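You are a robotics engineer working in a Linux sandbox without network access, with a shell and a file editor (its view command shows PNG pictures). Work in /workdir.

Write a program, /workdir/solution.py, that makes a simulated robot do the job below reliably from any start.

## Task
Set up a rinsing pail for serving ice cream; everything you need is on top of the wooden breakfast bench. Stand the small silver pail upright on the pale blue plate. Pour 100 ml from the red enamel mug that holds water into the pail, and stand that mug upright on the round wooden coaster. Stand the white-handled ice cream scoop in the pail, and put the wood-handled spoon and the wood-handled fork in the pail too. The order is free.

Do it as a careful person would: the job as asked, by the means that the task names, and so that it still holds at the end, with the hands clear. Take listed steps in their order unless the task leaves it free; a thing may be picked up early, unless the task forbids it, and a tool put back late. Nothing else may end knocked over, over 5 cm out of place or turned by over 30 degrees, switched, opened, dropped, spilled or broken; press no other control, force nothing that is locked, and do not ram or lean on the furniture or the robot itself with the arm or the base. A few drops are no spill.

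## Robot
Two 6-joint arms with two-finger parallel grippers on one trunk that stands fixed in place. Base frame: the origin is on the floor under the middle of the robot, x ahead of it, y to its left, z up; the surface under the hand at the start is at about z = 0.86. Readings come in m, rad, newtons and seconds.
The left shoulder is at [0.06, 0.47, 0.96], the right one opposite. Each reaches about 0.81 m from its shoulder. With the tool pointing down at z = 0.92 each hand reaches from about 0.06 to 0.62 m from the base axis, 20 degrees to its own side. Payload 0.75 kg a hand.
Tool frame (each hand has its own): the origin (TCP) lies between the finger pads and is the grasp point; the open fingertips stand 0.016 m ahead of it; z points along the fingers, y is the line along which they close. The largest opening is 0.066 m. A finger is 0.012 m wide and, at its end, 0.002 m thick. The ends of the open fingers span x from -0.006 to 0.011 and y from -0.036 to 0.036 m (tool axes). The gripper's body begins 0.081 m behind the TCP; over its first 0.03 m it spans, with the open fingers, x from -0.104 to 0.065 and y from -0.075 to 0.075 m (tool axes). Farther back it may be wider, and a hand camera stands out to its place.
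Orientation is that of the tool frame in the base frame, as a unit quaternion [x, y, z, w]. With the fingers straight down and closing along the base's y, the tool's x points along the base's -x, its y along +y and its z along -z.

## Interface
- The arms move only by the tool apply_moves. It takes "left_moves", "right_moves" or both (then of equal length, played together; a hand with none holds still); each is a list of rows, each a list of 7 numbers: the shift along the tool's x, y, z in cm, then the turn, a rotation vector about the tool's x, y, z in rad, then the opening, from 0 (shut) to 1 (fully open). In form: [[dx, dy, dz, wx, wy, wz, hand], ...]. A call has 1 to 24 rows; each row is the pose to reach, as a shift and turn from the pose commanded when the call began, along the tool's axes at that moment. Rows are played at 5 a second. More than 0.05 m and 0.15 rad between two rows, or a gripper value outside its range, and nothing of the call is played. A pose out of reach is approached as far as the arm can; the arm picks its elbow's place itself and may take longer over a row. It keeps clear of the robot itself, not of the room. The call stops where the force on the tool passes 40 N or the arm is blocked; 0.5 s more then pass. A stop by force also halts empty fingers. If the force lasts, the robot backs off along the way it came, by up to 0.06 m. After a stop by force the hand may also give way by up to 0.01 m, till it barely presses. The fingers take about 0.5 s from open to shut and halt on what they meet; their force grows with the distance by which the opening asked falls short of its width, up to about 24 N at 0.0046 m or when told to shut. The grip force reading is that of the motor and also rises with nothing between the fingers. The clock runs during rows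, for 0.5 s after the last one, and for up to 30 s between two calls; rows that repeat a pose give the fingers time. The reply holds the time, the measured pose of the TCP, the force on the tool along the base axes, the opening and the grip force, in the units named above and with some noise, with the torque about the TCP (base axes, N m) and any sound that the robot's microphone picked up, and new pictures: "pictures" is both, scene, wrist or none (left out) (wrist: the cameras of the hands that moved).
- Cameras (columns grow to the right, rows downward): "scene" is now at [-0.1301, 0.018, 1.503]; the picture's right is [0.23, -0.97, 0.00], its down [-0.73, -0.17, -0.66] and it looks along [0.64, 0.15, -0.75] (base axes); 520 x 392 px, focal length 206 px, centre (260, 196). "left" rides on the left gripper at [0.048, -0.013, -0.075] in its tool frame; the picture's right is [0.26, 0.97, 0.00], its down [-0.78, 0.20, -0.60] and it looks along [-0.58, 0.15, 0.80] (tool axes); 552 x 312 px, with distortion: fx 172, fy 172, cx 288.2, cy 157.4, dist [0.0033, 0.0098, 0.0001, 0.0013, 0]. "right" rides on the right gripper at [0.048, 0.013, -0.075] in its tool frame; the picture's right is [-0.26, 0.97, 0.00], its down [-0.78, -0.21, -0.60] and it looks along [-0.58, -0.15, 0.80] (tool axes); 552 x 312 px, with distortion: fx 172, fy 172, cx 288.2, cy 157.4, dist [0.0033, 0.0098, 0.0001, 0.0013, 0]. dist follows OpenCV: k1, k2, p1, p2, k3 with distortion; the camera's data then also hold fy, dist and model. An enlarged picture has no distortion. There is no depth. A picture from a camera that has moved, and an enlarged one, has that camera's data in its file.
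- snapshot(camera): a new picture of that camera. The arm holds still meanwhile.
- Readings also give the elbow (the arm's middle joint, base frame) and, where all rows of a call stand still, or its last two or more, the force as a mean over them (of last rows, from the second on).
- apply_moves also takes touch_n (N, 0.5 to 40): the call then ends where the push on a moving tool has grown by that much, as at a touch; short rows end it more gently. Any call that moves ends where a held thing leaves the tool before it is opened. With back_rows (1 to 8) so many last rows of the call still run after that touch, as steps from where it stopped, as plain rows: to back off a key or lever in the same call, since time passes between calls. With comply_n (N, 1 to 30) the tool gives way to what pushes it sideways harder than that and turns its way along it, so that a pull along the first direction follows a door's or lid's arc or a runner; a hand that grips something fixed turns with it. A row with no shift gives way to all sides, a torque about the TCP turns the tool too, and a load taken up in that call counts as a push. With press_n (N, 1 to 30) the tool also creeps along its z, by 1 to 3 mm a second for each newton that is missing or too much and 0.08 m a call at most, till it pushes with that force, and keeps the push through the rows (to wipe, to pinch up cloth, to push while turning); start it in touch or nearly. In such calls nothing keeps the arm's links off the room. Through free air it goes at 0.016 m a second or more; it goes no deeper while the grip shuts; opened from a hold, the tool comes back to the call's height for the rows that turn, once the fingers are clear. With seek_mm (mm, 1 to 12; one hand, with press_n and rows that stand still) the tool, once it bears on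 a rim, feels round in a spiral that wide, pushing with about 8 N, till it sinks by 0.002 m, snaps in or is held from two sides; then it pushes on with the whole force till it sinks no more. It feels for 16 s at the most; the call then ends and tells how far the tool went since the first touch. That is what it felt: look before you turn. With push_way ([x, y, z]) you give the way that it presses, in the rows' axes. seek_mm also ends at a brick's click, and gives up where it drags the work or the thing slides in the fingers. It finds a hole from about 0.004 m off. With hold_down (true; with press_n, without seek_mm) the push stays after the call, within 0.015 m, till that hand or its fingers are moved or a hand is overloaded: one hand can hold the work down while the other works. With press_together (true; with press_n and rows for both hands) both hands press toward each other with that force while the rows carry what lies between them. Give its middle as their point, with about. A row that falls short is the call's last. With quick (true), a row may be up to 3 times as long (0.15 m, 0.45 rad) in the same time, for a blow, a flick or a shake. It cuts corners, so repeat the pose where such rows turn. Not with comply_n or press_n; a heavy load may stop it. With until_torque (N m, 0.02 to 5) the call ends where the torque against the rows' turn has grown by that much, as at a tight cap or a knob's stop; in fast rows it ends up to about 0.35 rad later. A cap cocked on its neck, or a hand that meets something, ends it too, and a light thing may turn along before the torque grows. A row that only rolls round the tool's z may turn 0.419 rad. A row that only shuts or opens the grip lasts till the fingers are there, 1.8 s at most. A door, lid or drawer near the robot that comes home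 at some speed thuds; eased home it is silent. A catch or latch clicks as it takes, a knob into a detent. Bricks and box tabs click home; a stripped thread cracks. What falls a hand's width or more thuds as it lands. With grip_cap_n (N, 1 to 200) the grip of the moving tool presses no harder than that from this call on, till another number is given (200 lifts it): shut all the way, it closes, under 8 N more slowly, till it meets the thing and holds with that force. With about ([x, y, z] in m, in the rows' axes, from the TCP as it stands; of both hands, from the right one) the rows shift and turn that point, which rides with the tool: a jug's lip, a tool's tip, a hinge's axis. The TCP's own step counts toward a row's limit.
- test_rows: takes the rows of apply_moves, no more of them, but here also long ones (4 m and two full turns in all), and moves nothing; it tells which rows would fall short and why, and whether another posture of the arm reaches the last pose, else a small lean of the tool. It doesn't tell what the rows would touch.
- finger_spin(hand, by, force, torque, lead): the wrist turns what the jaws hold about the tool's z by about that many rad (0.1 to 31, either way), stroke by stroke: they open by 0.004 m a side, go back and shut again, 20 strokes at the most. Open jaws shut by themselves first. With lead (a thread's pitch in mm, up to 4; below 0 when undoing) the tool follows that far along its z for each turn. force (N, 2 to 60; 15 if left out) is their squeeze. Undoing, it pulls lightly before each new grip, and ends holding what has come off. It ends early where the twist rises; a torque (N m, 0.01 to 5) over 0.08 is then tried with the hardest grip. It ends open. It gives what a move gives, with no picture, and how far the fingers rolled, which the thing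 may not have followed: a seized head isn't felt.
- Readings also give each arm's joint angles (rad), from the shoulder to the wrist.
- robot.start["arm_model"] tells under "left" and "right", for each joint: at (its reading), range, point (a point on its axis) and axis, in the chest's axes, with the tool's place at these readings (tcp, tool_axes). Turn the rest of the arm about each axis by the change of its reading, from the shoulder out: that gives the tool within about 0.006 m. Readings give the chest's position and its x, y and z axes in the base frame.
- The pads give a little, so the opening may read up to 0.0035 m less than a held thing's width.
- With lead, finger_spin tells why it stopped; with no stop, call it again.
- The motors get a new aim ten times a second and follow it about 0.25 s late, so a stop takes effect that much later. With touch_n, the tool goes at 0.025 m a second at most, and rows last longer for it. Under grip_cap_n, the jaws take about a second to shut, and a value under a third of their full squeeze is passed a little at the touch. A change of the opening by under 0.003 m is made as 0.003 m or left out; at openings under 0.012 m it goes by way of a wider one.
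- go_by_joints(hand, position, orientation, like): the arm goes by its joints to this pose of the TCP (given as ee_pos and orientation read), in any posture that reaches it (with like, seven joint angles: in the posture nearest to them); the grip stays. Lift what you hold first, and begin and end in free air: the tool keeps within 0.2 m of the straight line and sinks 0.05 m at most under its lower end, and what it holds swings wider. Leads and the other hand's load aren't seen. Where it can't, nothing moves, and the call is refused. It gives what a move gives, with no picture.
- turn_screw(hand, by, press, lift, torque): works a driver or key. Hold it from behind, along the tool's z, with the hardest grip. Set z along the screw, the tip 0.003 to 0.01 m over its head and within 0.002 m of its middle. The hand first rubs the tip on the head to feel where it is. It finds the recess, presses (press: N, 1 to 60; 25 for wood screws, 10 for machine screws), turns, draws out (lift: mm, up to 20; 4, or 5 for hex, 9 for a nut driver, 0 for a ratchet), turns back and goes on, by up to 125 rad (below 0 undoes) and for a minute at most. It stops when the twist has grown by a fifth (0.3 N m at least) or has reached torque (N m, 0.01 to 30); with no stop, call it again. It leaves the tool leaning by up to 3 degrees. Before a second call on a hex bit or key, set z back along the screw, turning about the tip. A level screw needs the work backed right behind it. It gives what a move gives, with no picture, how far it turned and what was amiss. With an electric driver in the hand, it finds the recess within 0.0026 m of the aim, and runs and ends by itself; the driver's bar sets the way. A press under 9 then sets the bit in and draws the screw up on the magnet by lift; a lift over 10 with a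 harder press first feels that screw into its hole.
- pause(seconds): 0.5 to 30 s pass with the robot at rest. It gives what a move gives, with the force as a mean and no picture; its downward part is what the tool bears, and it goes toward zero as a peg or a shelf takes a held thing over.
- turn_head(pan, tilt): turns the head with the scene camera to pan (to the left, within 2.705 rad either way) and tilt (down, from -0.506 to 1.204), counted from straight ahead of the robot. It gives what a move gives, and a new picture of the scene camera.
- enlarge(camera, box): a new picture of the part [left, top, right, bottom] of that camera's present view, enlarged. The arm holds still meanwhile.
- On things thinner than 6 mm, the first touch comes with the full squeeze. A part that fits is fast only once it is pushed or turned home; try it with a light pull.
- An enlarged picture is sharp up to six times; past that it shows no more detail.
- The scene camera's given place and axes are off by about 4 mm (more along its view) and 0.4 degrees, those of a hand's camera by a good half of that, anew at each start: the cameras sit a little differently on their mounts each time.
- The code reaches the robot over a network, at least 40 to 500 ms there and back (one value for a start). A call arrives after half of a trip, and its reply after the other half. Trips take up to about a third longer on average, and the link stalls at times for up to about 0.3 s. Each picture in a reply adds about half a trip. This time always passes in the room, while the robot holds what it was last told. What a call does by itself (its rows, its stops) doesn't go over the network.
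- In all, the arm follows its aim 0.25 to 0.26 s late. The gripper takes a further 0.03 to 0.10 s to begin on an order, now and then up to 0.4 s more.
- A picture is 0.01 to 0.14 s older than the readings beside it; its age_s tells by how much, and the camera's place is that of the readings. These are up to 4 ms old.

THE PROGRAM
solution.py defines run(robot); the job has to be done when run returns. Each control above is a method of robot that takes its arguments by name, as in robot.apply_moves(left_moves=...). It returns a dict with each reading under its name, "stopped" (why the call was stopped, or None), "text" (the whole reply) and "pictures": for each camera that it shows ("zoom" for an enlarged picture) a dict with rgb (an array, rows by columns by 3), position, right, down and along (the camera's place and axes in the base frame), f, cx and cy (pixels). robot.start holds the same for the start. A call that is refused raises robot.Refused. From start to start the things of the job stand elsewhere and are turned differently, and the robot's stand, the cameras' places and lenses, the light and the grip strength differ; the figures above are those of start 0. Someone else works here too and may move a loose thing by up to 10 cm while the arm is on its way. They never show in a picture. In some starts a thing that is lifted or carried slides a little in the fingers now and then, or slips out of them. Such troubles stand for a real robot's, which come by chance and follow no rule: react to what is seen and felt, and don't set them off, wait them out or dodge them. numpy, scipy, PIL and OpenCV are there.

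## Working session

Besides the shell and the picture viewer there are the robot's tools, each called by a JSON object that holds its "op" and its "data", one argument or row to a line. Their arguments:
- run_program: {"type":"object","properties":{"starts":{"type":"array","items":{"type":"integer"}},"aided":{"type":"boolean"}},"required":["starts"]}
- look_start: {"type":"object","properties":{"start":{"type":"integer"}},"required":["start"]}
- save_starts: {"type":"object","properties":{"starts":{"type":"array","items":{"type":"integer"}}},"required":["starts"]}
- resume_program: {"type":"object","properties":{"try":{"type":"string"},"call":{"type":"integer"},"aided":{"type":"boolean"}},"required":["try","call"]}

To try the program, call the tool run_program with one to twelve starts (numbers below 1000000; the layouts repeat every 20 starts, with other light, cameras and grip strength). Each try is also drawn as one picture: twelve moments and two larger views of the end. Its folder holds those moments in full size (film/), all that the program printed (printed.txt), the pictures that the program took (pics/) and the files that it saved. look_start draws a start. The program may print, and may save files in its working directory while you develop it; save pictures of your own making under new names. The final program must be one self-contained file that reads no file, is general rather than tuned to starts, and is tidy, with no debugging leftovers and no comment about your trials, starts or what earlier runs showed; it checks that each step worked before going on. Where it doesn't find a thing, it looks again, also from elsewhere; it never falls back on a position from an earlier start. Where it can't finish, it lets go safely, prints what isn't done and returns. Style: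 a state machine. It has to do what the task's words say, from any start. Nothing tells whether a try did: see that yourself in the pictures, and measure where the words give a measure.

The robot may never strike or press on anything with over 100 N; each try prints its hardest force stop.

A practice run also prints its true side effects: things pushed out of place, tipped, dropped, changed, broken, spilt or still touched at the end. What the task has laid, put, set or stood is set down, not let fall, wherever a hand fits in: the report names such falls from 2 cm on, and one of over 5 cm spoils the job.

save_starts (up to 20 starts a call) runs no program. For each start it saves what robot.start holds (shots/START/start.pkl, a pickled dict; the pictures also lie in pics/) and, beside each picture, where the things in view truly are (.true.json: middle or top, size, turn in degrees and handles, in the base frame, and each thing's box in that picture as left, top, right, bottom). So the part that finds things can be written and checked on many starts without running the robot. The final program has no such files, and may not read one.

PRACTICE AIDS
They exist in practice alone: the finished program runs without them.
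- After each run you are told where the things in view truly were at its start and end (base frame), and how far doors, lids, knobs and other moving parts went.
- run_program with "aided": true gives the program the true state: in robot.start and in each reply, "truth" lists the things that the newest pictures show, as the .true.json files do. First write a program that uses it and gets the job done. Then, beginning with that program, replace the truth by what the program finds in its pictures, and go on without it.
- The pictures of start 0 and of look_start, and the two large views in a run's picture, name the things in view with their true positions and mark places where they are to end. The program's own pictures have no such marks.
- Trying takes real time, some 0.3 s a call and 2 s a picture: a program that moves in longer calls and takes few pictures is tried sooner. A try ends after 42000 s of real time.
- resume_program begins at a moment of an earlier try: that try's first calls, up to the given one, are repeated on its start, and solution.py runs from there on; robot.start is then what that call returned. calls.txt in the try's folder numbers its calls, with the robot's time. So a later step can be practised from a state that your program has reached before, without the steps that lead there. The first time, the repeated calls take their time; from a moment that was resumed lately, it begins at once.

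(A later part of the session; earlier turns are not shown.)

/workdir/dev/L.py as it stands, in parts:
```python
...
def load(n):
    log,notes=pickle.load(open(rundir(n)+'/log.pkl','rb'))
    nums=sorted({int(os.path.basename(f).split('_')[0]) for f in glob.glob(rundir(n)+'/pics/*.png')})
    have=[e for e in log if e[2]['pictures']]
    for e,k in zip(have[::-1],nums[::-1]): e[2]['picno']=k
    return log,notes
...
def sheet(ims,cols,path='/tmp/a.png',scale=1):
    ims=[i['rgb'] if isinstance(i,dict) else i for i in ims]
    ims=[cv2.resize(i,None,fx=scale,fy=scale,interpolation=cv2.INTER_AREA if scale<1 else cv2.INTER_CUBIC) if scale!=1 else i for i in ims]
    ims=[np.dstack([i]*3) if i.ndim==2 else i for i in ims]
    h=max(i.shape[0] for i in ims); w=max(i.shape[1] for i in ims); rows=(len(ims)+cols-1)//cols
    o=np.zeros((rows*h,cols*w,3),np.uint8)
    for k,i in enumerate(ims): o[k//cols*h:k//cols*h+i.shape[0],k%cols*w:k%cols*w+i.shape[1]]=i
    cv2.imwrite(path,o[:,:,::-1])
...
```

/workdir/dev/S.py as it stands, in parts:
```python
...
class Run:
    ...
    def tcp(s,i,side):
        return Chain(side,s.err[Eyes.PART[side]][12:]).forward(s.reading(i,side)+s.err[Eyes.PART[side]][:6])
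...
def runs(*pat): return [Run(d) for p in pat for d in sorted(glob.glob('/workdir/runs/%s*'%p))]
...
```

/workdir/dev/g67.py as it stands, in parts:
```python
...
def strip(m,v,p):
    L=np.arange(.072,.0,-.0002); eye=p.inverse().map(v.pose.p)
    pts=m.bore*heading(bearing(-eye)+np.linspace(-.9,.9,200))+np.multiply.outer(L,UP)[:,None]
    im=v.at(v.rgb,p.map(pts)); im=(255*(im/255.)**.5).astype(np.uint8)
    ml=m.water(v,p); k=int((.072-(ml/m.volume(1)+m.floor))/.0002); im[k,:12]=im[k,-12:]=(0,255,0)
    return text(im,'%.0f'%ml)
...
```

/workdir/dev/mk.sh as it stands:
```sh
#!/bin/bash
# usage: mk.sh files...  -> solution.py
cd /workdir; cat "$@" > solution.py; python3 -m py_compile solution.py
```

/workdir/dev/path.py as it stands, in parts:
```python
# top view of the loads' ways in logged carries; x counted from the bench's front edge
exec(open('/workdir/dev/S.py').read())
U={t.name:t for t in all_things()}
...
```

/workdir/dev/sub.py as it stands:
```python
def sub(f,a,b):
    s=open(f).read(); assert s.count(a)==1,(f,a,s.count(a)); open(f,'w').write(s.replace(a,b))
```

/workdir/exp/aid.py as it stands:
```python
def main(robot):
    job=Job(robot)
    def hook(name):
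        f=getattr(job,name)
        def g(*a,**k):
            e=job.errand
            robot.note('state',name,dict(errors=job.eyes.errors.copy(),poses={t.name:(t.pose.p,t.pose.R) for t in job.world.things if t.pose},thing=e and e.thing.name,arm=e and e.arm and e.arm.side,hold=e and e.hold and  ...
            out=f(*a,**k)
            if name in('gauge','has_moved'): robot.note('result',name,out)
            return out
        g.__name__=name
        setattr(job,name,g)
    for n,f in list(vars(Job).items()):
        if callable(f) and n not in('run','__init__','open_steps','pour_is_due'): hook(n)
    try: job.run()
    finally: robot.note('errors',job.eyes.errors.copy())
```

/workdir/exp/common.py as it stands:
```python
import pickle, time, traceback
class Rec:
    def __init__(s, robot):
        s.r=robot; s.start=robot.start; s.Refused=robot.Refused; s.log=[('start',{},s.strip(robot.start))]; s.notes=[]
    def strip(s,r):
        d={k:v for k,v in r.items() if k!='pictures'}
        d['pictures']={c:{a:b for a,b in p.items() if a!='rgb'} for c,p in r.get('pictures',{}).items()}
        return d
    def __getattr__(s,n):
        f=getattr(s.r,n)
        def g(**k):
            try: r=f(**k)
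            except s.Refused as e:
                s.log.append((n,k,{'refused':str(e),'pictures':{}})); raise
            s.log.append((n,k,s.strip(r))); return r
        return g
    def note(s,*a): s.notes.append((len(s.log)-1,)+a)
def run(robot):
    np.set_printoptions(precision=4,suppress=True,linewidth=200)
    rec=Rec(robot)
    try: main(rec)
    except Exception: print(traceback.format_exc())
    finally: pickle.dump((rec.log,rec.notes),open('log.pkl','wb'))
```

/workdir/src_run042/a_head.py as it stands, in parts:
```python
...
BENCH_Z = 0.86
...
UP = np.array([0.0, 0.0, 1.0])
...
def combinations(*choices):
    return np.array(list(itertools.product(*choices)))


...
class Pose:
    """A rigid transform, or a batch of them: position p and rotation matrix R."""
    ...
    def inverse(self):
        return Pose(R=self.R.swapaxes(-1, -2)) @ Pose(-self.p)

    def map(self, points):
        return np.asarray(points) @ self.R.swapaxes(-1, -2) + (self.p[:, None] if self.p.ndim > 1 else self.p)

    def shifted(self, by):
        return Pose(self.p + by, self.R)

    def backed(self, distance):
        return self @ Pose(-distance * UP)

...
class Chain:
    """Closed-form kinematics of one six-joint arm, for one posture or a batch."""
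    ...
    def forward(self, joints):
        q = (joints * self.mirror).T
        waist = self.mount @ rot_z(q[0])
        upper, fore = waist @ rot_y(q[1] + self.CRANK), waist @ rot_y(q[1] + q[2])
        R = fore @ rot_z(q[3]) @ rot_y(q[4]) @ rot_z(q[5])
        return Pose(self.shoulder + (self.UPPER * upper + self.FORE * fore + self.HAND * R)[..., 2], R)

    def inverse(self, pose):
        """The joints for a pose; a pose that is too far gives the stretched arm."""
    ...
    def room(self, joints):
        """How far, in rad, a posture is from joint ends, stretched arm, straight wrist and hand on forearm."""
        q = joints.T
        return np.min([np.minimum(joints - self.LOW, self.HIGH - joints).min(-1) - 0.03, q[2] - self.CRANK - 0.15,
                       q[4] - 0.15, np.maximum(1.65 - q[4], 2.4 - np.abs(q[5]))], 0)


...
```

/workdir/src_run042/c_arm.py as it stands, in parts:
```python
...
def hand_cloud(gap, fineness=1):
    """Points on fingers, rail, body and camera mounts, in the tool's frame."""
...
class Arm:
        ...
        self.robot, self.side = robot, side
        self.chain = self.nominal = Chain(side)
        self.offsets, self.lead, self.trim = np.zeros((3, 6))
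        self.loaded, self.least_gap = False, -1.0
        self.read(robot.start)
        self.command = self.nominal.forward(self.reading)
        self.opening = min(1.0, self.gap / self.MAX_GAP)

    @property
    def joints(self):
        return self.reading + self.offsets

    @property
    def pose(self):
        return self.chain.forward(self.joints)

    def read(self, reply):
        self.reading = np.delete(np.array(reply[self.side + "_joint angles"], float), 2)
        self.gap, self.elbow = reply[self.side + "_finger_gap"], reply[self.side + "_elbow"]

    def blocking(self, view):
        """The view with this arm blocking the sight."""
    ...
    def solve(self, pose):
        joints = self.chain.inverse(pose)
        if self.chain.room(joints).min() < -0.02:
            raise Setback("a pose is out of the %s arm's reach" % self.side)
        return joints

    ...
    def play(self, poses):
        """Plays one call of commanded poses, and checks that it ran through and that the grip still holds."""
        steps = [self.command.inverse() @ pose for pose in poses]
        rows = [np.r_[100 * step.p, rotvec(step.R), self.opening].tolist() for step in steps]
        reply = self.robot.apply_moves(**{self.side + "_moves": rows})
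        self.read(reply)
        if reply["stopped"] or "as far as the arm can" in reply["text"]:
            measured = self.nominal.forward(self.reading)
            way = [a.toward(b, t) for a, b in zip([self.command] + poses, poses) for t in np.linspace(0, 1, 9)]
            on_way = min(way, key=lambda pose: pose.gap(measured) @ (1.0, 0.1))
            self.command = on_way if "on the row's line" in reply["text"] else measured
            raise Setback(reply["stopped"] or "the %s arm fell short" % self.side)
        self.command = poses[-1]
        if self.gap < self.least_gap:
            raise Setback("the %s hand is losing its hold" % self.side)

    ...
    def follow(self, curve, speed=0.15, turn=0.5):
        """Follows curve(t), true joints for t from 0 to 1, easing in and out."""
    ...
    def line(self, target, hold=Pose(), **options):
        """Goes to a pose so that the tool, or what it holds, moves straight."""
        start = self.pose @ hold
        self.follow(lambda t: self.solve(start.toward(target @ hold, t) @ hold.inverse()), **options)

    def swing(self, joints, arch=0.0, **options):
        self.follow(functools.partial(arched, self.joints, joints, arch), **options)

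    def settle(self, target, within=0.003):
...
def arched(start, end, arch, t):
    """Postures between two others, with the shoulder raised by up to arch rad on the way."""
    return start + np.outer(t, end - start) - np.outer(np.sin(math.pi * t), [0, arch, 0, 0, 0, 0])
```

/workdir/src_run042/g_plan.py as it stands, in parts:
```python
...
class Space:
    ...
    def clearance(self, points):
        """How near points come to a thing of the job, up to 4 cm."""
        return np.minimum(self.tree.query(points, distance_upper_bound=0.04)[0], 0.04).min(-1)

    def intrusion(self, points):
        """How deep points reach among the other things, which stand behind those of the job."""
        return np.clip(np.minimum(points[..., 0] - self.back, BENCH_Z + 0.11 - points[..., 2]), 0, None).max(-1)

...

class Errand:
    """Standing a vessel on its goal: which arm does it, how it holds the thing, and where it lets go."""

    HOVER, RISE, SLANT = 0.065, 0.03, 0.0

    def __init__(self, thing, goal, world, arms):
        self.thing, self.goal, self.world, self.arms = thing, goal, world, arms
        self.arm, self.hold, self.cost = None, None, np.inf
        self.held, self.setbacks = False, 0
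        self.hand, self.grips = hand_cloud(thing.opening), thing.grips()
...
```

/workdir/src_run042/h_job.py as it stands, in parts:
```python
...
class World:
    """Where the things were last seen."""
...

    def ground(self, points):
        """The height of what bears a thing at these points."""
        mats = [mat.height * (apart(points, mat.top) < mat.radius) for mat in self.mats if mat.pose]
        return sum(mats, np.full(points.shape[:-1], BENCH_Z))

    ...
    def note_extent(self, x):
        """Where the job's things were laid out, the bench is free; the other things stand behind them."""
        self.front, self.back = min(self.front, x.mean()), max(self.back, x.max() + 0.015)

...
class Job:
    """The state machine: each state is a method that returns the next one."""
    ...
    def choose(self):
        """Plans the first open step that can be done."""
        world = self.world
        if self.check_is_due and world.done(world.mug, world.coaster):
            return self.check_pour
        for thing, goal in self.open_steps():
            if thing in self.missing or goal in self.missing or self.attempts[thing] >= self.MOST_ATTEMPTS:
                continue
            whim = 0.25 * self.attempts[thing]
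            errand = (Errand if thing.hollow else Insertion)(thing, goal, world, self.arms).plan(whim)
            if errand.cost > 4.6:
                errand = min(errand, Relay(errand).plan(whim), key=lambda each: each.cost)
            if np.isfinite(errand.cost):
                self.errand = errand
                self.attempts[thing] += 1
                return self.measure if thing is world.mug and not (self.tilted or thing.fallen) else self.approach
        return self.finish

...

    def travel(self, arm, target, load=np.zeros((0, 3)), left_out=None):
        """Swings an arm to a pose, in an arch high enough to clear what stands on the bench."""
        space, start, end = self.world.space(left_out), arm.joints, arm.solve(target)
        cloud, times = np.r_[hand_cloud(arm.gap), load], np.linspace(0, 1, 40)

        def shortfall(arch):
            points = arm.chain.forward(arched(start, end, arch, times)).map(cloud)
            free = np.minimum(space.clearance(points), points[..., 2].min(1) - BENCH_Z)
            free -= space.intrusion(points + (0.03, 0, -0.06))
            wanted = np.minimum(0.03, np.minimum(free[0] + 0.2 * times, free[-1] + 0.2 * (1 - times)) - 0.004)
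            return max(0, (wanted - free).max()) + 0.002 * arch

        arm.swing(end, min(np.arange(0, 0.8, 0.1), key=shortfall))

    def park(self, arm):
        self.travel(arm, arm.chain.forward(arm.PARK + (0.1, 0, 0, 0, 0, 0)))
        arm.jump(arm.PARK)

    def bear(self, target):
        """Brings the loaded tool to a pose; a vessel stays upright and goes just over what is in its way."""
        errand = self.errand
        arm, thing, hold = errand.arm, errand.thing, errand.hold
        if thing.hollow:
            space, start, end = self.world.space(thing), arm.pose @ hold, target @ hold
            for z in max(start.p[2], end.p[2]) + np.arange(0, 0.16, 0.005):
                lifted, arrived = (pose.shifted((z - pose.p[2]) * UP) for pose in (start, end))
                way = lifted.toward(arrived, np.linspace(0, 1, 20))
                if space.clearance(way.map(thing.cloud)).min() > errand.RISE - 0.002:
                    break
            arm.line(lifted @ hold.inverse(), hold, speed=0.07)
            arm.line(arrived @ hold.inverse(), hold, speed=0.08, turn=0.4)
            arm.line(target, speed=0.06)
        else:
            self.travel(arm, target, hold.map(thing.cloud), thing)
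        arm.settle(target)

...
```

View /tmp/a.png

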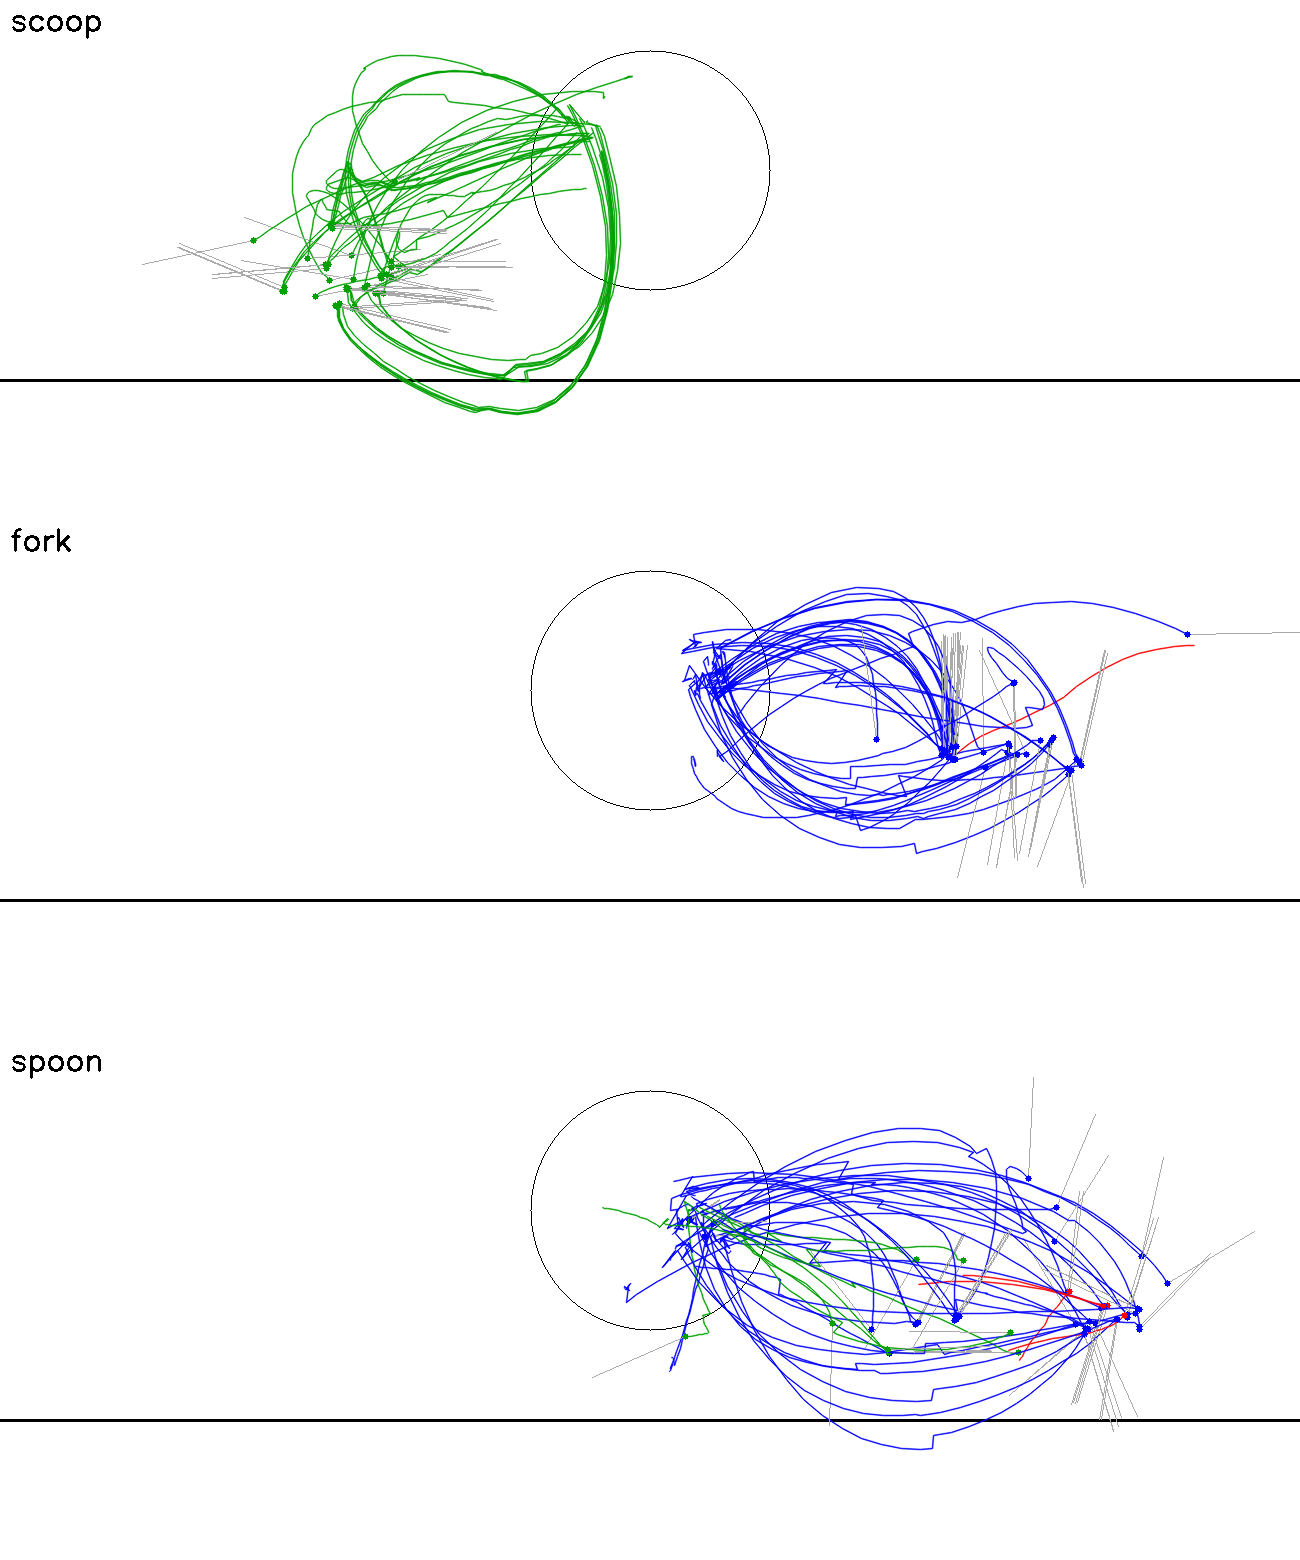

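```bash
cd /workdir; cat > solution.py <<'EOF'
def run(robot):
    r=robot.start
    print(r['right_ee_pos'],r['right_orientation'],r['right_joint angles'],r['right_finger_gap'])
    for k in range(3):
        r=robot.snapshot(camera='scene')
        print([(t['centre'],t.get('handles')) for t in r['truth'] if 'spoon' in t['name']])
EOF
```

```text
(no output)
```

{"op": "resume_program", "data": {
  "try": "042_start2032",
  "call": 267,
  "aided": true
}}

```text
start 2032: the program ran to its end; ended at 578 s after 3 calls; force stops 0; side effects: cabin spoon on the floor; picture: runs/043_start2032/film.png
truly, at the start (base frame, m): ice pail middle [0.48, -0.08, 0.91], turned 90.0 degrees; dessert plate middle [0.44, 0.1, 0.866], turned 90.0 degrees; enamel camping mug middle [0.465, 0.284, 0.897], turned -167.0 degrees; birch coaster middle [0.45, 0.44, 0.864], turned 60.0 degrees; ice cream scoop middle [0.33, 0.369, 0.873], turned 100.0 degrees; wood-handled spoon middle [0.339, -0.097, 0.864], turned 128.0 degrees; wood-handled fork middle [0.377, -0.262, 0.864], turned -110.0 degrees; enamel water jug middle [0.623, -0.48, 0.945], turned -150.0 degrees; halved orange middle [0.608, 0.245, 0.892], turned -150.0 degrees; halved orange middle [0.608, 0.155, 0.892], turned 170.0 degrees; walnut middle [0.588, 0.382, 0.881], turned 130.0 degrees
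truly, at the end (base frame, m): ice pail middle [0.462, 0.096, 0.923], turned 144.0 degrees; dessert plate middle [0.44, 0.1, 0.866], turned 90.0 degrees; enamel camping mug middle [0.443, 0.455, 0.906], turned 95.0 degrees; birch coaster middle [0.45, 0.44, 0.864], turned 60.0 degrees; ice cream scoop middle [0.478, 0.117, 0.948], turned -95.0 degrees; wood-handled spoon middle [0.19, -0.435, 0.004], turned -105.0 degrees; wood-handled fork middle [0.462, 0.069, 0.944], turned -159.0 degrees; coffee bean jar middle [0.62, -0.15, 0.903], turned -90.0 degrees; stoneware mug middle [0.611, -0.025, 0.905], turned -120.0 degrees; ground coffee jar middle [0.62, -0.28, 0.903], turned -90.0 degrees
truly, parts that move: breakfast bench third top drawer slides from 0 (shut) to 710 (open) mm: 0 at the start, 0 to 0 on the way, 0 at the end
[0.2714, -0.1058, 1.0323] [0.81, -0.554, -0.184, -0.053] [0.869, 0.148, 0.0, 1.525, 0.384, 1.41, -1.124] 0.0
[([0.19, -0.435, 0.004], None)]
[([0.19, -0.435, 0.004], None)]
[([0.19, -0.435, 0.004], None)]
```

```bash
cd /workdir && cat > /tmp/e3.py <<'EOF'
exec(open('dev/sub.py').read())
sub('src/c_arm.py','''    def swing(self, joints, arch=0.0, **options):
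        self.follow(functools.partial(arched, self.joints, joints, arch), **options)
''','''    def swing(self, joints, arch=np.zeros(6)):
        self.follow(functools.partial(arched, self.joints, joints, arch))
''')
sub('src/c_arm.py','''    """Postures between two others, with the shoulder raised by up to arch rad on the way."""
    return start + np.outer(t, end - start) - np.outer(np.sin(math.pi * t), [0, arch, 0, 0, 0, 0])
''','''    """Postures between two others; halfway, the joints are off the direct way by arch."""
    return start + np.outer(t, end - start) + np.outer(np.sin(math.pi * t), arch)
''')
f='src/h_job.py'
s=open(f).read()
a=s.index('    def travel(self'); b=s.index('    def park(self')
s=s[:a]+'''    def travel(self, arm, target, load=None, hold=Pose()):
        """Swings an arm to a pose in an arch that clears what stands about and keeps a load over the free bench."""
        space, start, end = self.world.space(load), arm.joints, arm.solve(target)
        cloud, times, halfway = hand_cloud(arm.gap), np.linspace(0, 1, 40), (start + end) / 2
        ahead = (arm.chain.inverse(arm.chain.forward(halfway).shifted([0.02, 0, 0])) - halfway) * (1, 1, 1, 0, 0, 0)
        arches = combinations(np.arange(0, 0.8, 0.1), range(-4, 10) if load else [0]) @ [(0, -1, 0, 0, 0, 0), ahead]
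        ways = np.array([arched(start, end, arch, times) for arch in arches])
        tools, costs = [arm.chain.forward(way) for way in ways], 0.001 * np.abs(arches).sum(1)
        if load:
            cloud = np.r_[cloud, hold.map(load.cloud)]
            x, _, z = np.array([(tool @ hold @ Pose(load.cloud.mean(0))).p for tool in tools]).T
            costs += ((x - self.world.lane) ** 2 + 0.02 * z).mean(0)
            costs[ways[..., 2].min(1) < min(start[2], end[2], Chain.EASY_ELBOW) - 0.01] = np.inf
            costs[[arm.chain.room(way).min() < min(0.05, *arm.chain.room(way[[0, -1]])) for way in ways]] = np.inf

        def shortfall(i):
            points = tools[i].map(cloud)
            free = np.minimum(space.clearance(points), points[..., 2].min(1) - BENCH_Z)
            free -= space.intrusion(points + (0.03, 0, -0.06))
            wanted = np.minimum(0.03, np.minimum(free[0] + 0.2 * times, free[-1] + 0.2 * (1 - times)) - 0.004)
            return 5 * max(0, (wanted - free).max())

        arm.swing(end, arches[cheapest(costs, shortfall)[1]])

'''+s[b:]
open(f,'w').write(s)
sub(f,'self.travel(arm, target, hold.map(thing.cloud), thing)','self.travel(arm, target, thing, hold)')
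sub(f,'''    def ground(self, points):''','''    @property
    def lane(self):
        """The x of the middle of the bench's free strip."""
        return self.back - 0.13

    def ground(self, points):''')
EOF
python3 /tmp/e3.py; grep -n "swing(" src/*.py; cat > dev/path2.py <<'EOF'
# replans logged carries with the present travel(); top view
exec(open('/workdir/dev/S.py').read())
def world_at(r,s):
    w=World(); s0=r.states('approach')[0][2]
    for x in(s0,s):
        for t in w.things:
            t.pose=Pose(*x['poses'][t.name])
            if x is s0: w.note_extent(t.points[:,0])
    return w
ims={n:np.full((440,1300,3),255,np.uint8) for n in('scoop','fork','spoon')}
def px(p,edge,y0): return int(650-(p[1]-y0)*1200),int(400-(p[0]-edge)*1200)
for n,im in ims.items():
    cv2.line(im,(0,400),(1300,400),(0,0,0),2); cv2.circle(im,px([.175,0],0,0),120,(0,0,0),1); cv2.putText(im,n,(10,30),0,1,(0,0,0),2)
_ch=cheapest; last={}
def cheapest(rough,extra):
    c,i=_ch(rough,extra); last.update(short=extra(i)/5); return c,i
rows=[]; FB=[]
for r in runs(*sys.argv[1:]):
    edge=r.T['pail']['centre'][0]-.215; y0=r.T['pail']['centre'][1]+.18
    for j,_,d in r.states('carry'):
        if d['thing'] not in ims: continue
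        w=world_at(r,d); t=[x for x in w.things if x.name==d['thing']][0]; hold=Pose(*d['hold']); side=d['arm']; i=j+1; r.err=d['errors']
        while r.log[i][0]=='apply_moves' and not r.log[i][2]['stopped']: i+=1
        if r.log[i][0]=='apply_moves': continue
        arm=r.arm(j,side); target=r.tcp(i-1,side); job=Job.__new__(Job); job.world=w; out=[]
        arm.swing=lambda end,arch: out.extend([end,arch]); t0=time.time(); job.travel(arm,target,t,hold); dt=time.time()-t0
        q=arched(arm.joints,out[0],out[1],np.linspace(0,1,40)); P=arm.chain.forward(q)@hold; M=P.map([[t.length/2,0,0]])[:,0]; im=ims[t.name]
        col=(255,0,0) if d['kind']=='Relay' else (0,0,255) if side=='right' else (0,160,0)
        cv2.polylines(im,[np.array([px(m,edge,y0) for m in M])],False,col,1,cv2.LINE_AA); cv2.circle(im,px(M[0],edge,y0),3,col,-1)
        row=(M[:,0].min()-edge,M[:,0].min()-min(M[0,0],M[-1,0]),M[:,0].max()-edge,M[:,2].max()-.86,M[:,2].mean()-.86,last['short'],arm.chain.room(q).min(),q[:,2].min(),dt,w.front-edge,w.back-edge); rows.append(row)
        if row[0]<.05 or row[5]>.002 or row[2]>.26: print(r.name,t.name,d['kind'],side,np.round(row,3),out[1].round(2))
np.set_printoptions(suppress=True,linewidth=150); print('minx dip maxx maxz meanz short room elbow time front back'); print(np.percentile(rows,[0,10,50,90,100],axis=0).round(3))
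sheet(list(ims.values()),1)
EOF
export OMP_NUM_THREADS=1 OPENBLAS_NUM_THREADS=1; python3 dev/path2.py 028 029 030 031 035 037 038
```

```text
src/c_arm.py:120:    def swing(self, joints, arch=np.zeros(6)):
src/h_job.py:106:                arm.swing(posture)
src/h_job.py:366:        arm.swing(end, arches[cheapest(costs, shortfall)[1]])
028_start1008 spoon Insertion right [ 0.041 -0.038  0.164  0.24   0.163  0.     0.459  1.044  0.054  0.078  0.298] [ 0.  -0.1  0.   0.   0.   0. ]
028_start1015 scoop Insertion left [0.093 0.    0.203 0.364 0.27  0.014 0.533 2.264 0.602 0.091 0.295] [ 0.24 -0.89  0.17  0.    0.    0.  ]
029_start1107 scoop Insertion left [0.099 0.    0.211 0.368 0.273 0.002 0.533 2.251 0.446 0.074 0.298] [ 0.23 -0.89  0.17  0.    0.    0.  ]
030_start1100 spoon Insertion right [0.04  0.    0.191 0.273 0.251 0.    0.456 0.995 0.055 0.074 0.294] [-0.16 -0.05 -0.07  0.    0.    0.  ]
031_start1116 scoop Insertion left [ 0.072 -0.     0.202  0.378  0.282  0.003  0.398  1.626  0.549  0.07   0.302] [ 0.17 -0.88  0.2   0.    0.    0.  ]
031_start1130 scoop Insertion left [ 0.12  -0.007  0.214  0.363  0.272  0.013  0.401  1.713  0.579  0.085  0.301] [ 0.18 -0.88  0.2   0.    0.    0.  ]
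035_start2010 scoop Insertion left [ 0.116 -0.01   0.207  0.359  0.27   0.012  0.404  1.719  0.886  0.085  0.301] [ 0.18 -0.88  0.19  0.    0.    0.  ]
037_start2010 scoop Insertion left [ 0.117 -0.012  0.204  0.362  0.273  0.012  0.403  1.711  0.807  0.085  0.301] [ 0.18 -0.88  0.19  0.    0.    0.  ]
038_start2010 scoop Insertion left [ 0.117 -0.012  0.205  0.362  0.272  0.01   0.407  1.711  0.571  0.085  0.301] [ 0.18 -0.88  0.19  0.    0.    0.  ]
minx dip maxx maxz meanz short room elbow time front back
[[ 0.04  -0.06   0.153  0.086  0.069  0.     0.214  0.961  0.026  0.055  0.287]
 [ 0.062 -0.002  0.173  0.224  0.153  0.     0.404  1.042  0.044  0.059  0.293]
 [ 0.093  0.     0.194  0.246  0.18   0.     0.535  1.282  0.114  0.075  0.299]
 [ 0.133  0.     0.216  0.294  0.238  0.     0.726  1.876  0.318  0.085  0.302]
 [ 0.17   0.     0.254  0.452  0.323  0.014  0.796  2.264  0.886  0.103  0.304]]
```

View /tmp/a.png

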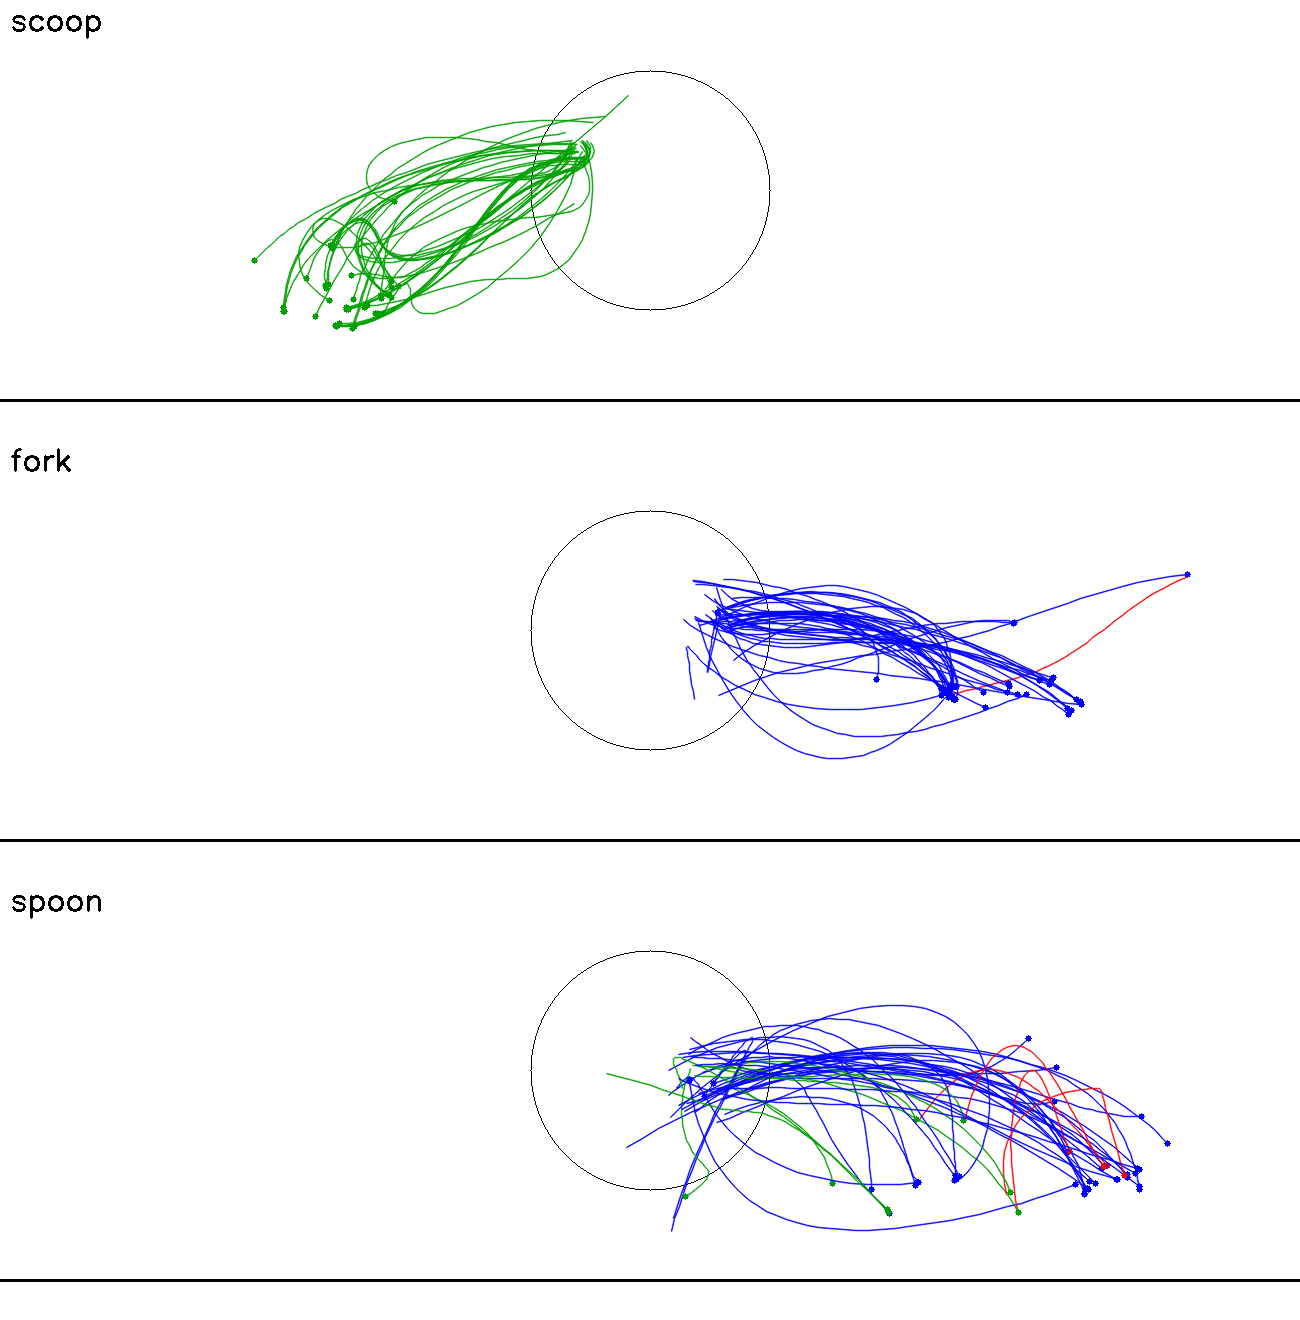

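```bash
cd /workdir && cat > /tmp/e4.py <<'EOF'
exec(open('dev/sub.py').read())
sub('src/c_arm.py','''    """Postures between two others; halfway, the joints are off the direct way by arch."""
    return start + np.outer(t, end - start) + np.outer(np.sin(math.pi * t), arch)
''','''    """Postures on half an ellipse between two others; halfway, the joints are off the direct way by arch."""
    return start + np.outer(np.sin(math.pi * t / 2) ** 2, end - start) + np.outer(np.sin(math.pi * t), arch)
''')
f='src/h_job.py'
sub(f,'''min(start[2], end[2], Chain.EASY_ELBOW) - 0.01] = np.inf''','''min(start[2], end[2], Chain.EASY_ELBOW - 0.2) - 0.01] = np.inf''')
sub(f,'''            wanted = np.minimum(0.03, np.minimum(free[0] + 0.2 * times, free[-1] + 0.2 * (1 - times)) - 0.004)
''','''            gain = 0.2 * np.sin(math.pi * times / 2) ** 2
            wanted = np.minimum(0.03, np.minimum(free[0] + gain, free[-1] + gain[::-1]) - 0.004)
''')
sub(f,'np.linspace(0, 1, 40), (start + end) / 2','np.linspace(0, 1, 60), (start + end) / 2')
sub(f,'combinations(np.arange(0, 0.8, 0.1), range(-4, 10) if load else [0])','combinations(np.arange(0, 0.7, 0.07), range(-4, 9) if load else [0])')
EOF
python3 /tmp/e4.py; export OMP_NUM_THREADS=1 OPENBLAS_NUM_THREADS=1; python3 dev/path2.py 028 029 030 031 035 037 038; awk 'length>120' src/*.py
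```

```text
030_start1100 spoon Insertion right [0.04  0.    0.201 0.255 0.241 0.    0.456 0.979 0.074 0.074 0.294] [-0.16 -0.02 -0.07  0.    0.    0.  ]
minx dip maxx maxz meanz short room elbow time front back
[[ 0.04  -0.05   0.164  0.082  0.067  0.     0.214  0.898  0.047  0.055  0.287]
 [ 0.065 -0.008  0.179  0.227  0.148  0.     0.403  1.012  0.073  0.059  0.293]
 [ 0.093  0.     0.201  0.255  0.169  0.     0.535  1.247  0.19   0.075  0.299]
 [ 0.132  0.     0.227  0.305  0.22   0.     0.726  1.869  0.411  0.085  0.302]
 [ 0.166  0.     0.254  0.361  0.253  0.     0.796  2.264  1.168  0.103  0.304]]
```

View /tmp/a.png

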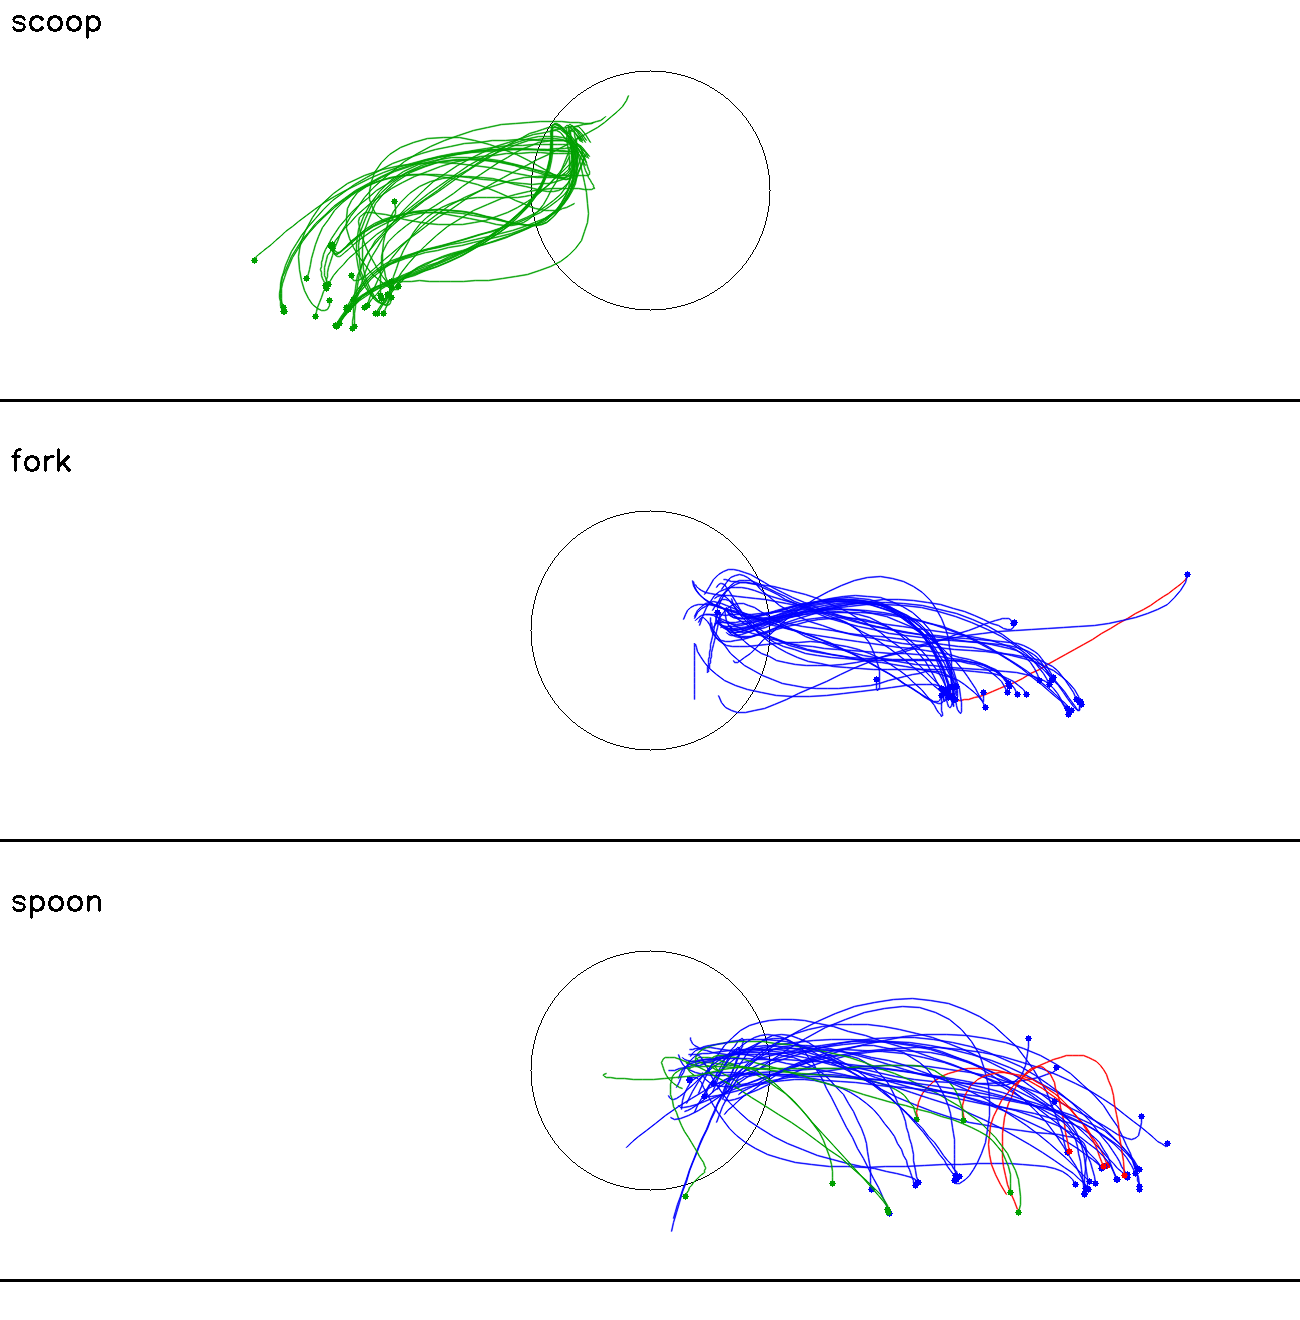

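```bash
cd /workdir && cat > /tmp/e5.py <<'EOF'
exec(open('dev/sub.py').read())
f='src/h_job.py'
s=open(f).read()
a=s.index('    def travel(self'); b=s.index('    def park(self')
s=s[:a]+'''    def travel(self, arm, target, load=None, hold=Pose()):
        end = arm.solve(target)
        arm.swing(end, best_arch(arm, end, self.world, load, hold))

'''+s[b:]
open(f,'w').write(s)
sub('src/g_plan.py','''class Errand:
''','''def best_arch(arm, end, world, load, hold):
    """The arch for a swing that clears what stands about, and keeps a load low over the bench's free strip."""
    space, cloud, halfway = world.space(load), hand_cloud(arm.gap), (arm.joints + end) / 2
    ahead = (arm.chain.inverse(arm.chain.forward(halfway).shifted([0.02, 0, 0])) - halfway) * (1, 1, 1, 0, 0, 0)
    arches = combinations(range(10), range(-4, 9) if load else [0]) @ [(0, -0.07, 0, 0, 0, 0), ahead]
    ways = np.array([arched(arm.joints, end, arch, np.linspace(0, 1, 60)) for arch in arches])
    tools, elbows = [arm.chain.forward(way) for way in ways], ways[..., 2]
    costs = 0.001 * np.abs(arches).sum(1) + ((elbows - np.clip(elbows, Chain.EASY_ELBOW - 0.1, 2.7)) ** 2).max(1)
    if load:
        cloud = np.r_[cloud, hold.map(load.cloud)]
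        x, _, z = np.array([(tool @ hold @ Pose(load.cloud.mean(0))).p for tool in tools]).T
        costs += ((x - world.lane) ** 2 + 0.03 * z).mean(0)

    def shortfall(i):
        points = tools[i].map(cloud)
        free = np.minimum(space.clearance(points), points[..., 2].min(1) - BENCH_Z)
        free -= space.intrusion(points + (0.03, 0, -0.06))
        near_ends = [free[k] - 0.004 + 0.3 * np.linalg.norm(points - points[k], axis=2).mean(1) for k in (0, -1)]
        return 5 * max(0, (np.minimum(0.03, np.minimum(*near_ends)) - free).max())

    return arches[cheapest(costs, shortfall)[1]]


class Errand:
''')
EOF
python3 /tmp/e5.py; export OMP_NUM_THREADS=1 OPENBLAS_NUM_THREADS=1; python3 dev/path2.py 028 029 030 031 035 037 038; awk 'length>120' src/*.py
cat > dev/path3.py <<'EOF'
# unloaded swings: old arch vs new, least clearance
exec(open('/workdir/dev/path2.py').read().split('ims={')[0])
_ch=cheapest; last={}
def cheapest(rough,extra):
    c,i=_ch(rough,extra); last.update(short=extra(i)/5); return c,i
rows=[]
for r in runs(*sys.argv[1:]):
    for j,n,d in r.states():
        if n not in('approach','park') or not d['arm']: continue
        w=world_at(r,d); r.err=d['errors']; arm=r.arm(j,d['arm']); t=[x for x in w.things if x.name==d['thing']][0]
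        if n=='park': end=arm.PARK+(.1,0,0,0,0,0)
        else:
            g=t.pose@Pose(*d['hold']).inverse(); end=arm.solve(g.backed(.065) if t.hollow else g.shifted(.065*UP))
        a=best_arch(arm,end,w,None,Pose()); rows.append((-a[1],last['short']))
        if last['short']>.001: print(r.name,n,t.name,np.round(rows[-1],3))
print(np.percentile(rows,[0,50,75,90,100],axis=0).round(3))
EOF
cp /tmp/a.png /tmp/b.png; python3 dev/path3.py 028 031 037 038
```

```text
030_start1100 spoon Insertion right [0.04  0.    0.183 0.254 0.241 0.    0.456 0.986 0.122 0.074 0.294] [-0.12 -0.04 -0.06  0.    0.    0.  ]
minx dip maxx maxz meanz short room elbow time front back
[[ 0.04  -0.05   0.159  0.055  0.043  0.     0.214  0.961  0.039  0.055  0.287]
 [ 0.063 -0.011  0.173  0.225  0.146  0.     0.403  1.01   0.078  0.059  0.293]
 [ 0.093  0.     0.2    0.249  0.166  0.     0.535  1.26   0.245  0.075  0.299]
 [ 0.132  0.     0.228  0.289  0.21   0.     0.726  1.925  0.483  0.085  0.302]
 [ 0.166  0.     0.254  0.342  0.244  0.     0.796  2.264  1.288  0.103  0.304]]
028_start1012 park fork [0.21  0.003]
028_start1014 park spoon [0.56  0.008]
037_start1106 park scoop [-0.     0.004]
037_start2006 park scoop [-0.     0.001]
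[[0.    0.   ]
 [0.07  0.   ]
 [0.14  0.   ]
 [0.28  0.   ]
 [0.56  0.008]]
```

```bash
cd /workdir; dev/mk.sh src/*.py exp/common.py exp/aid.py && echo ok
```

```text
ok
```

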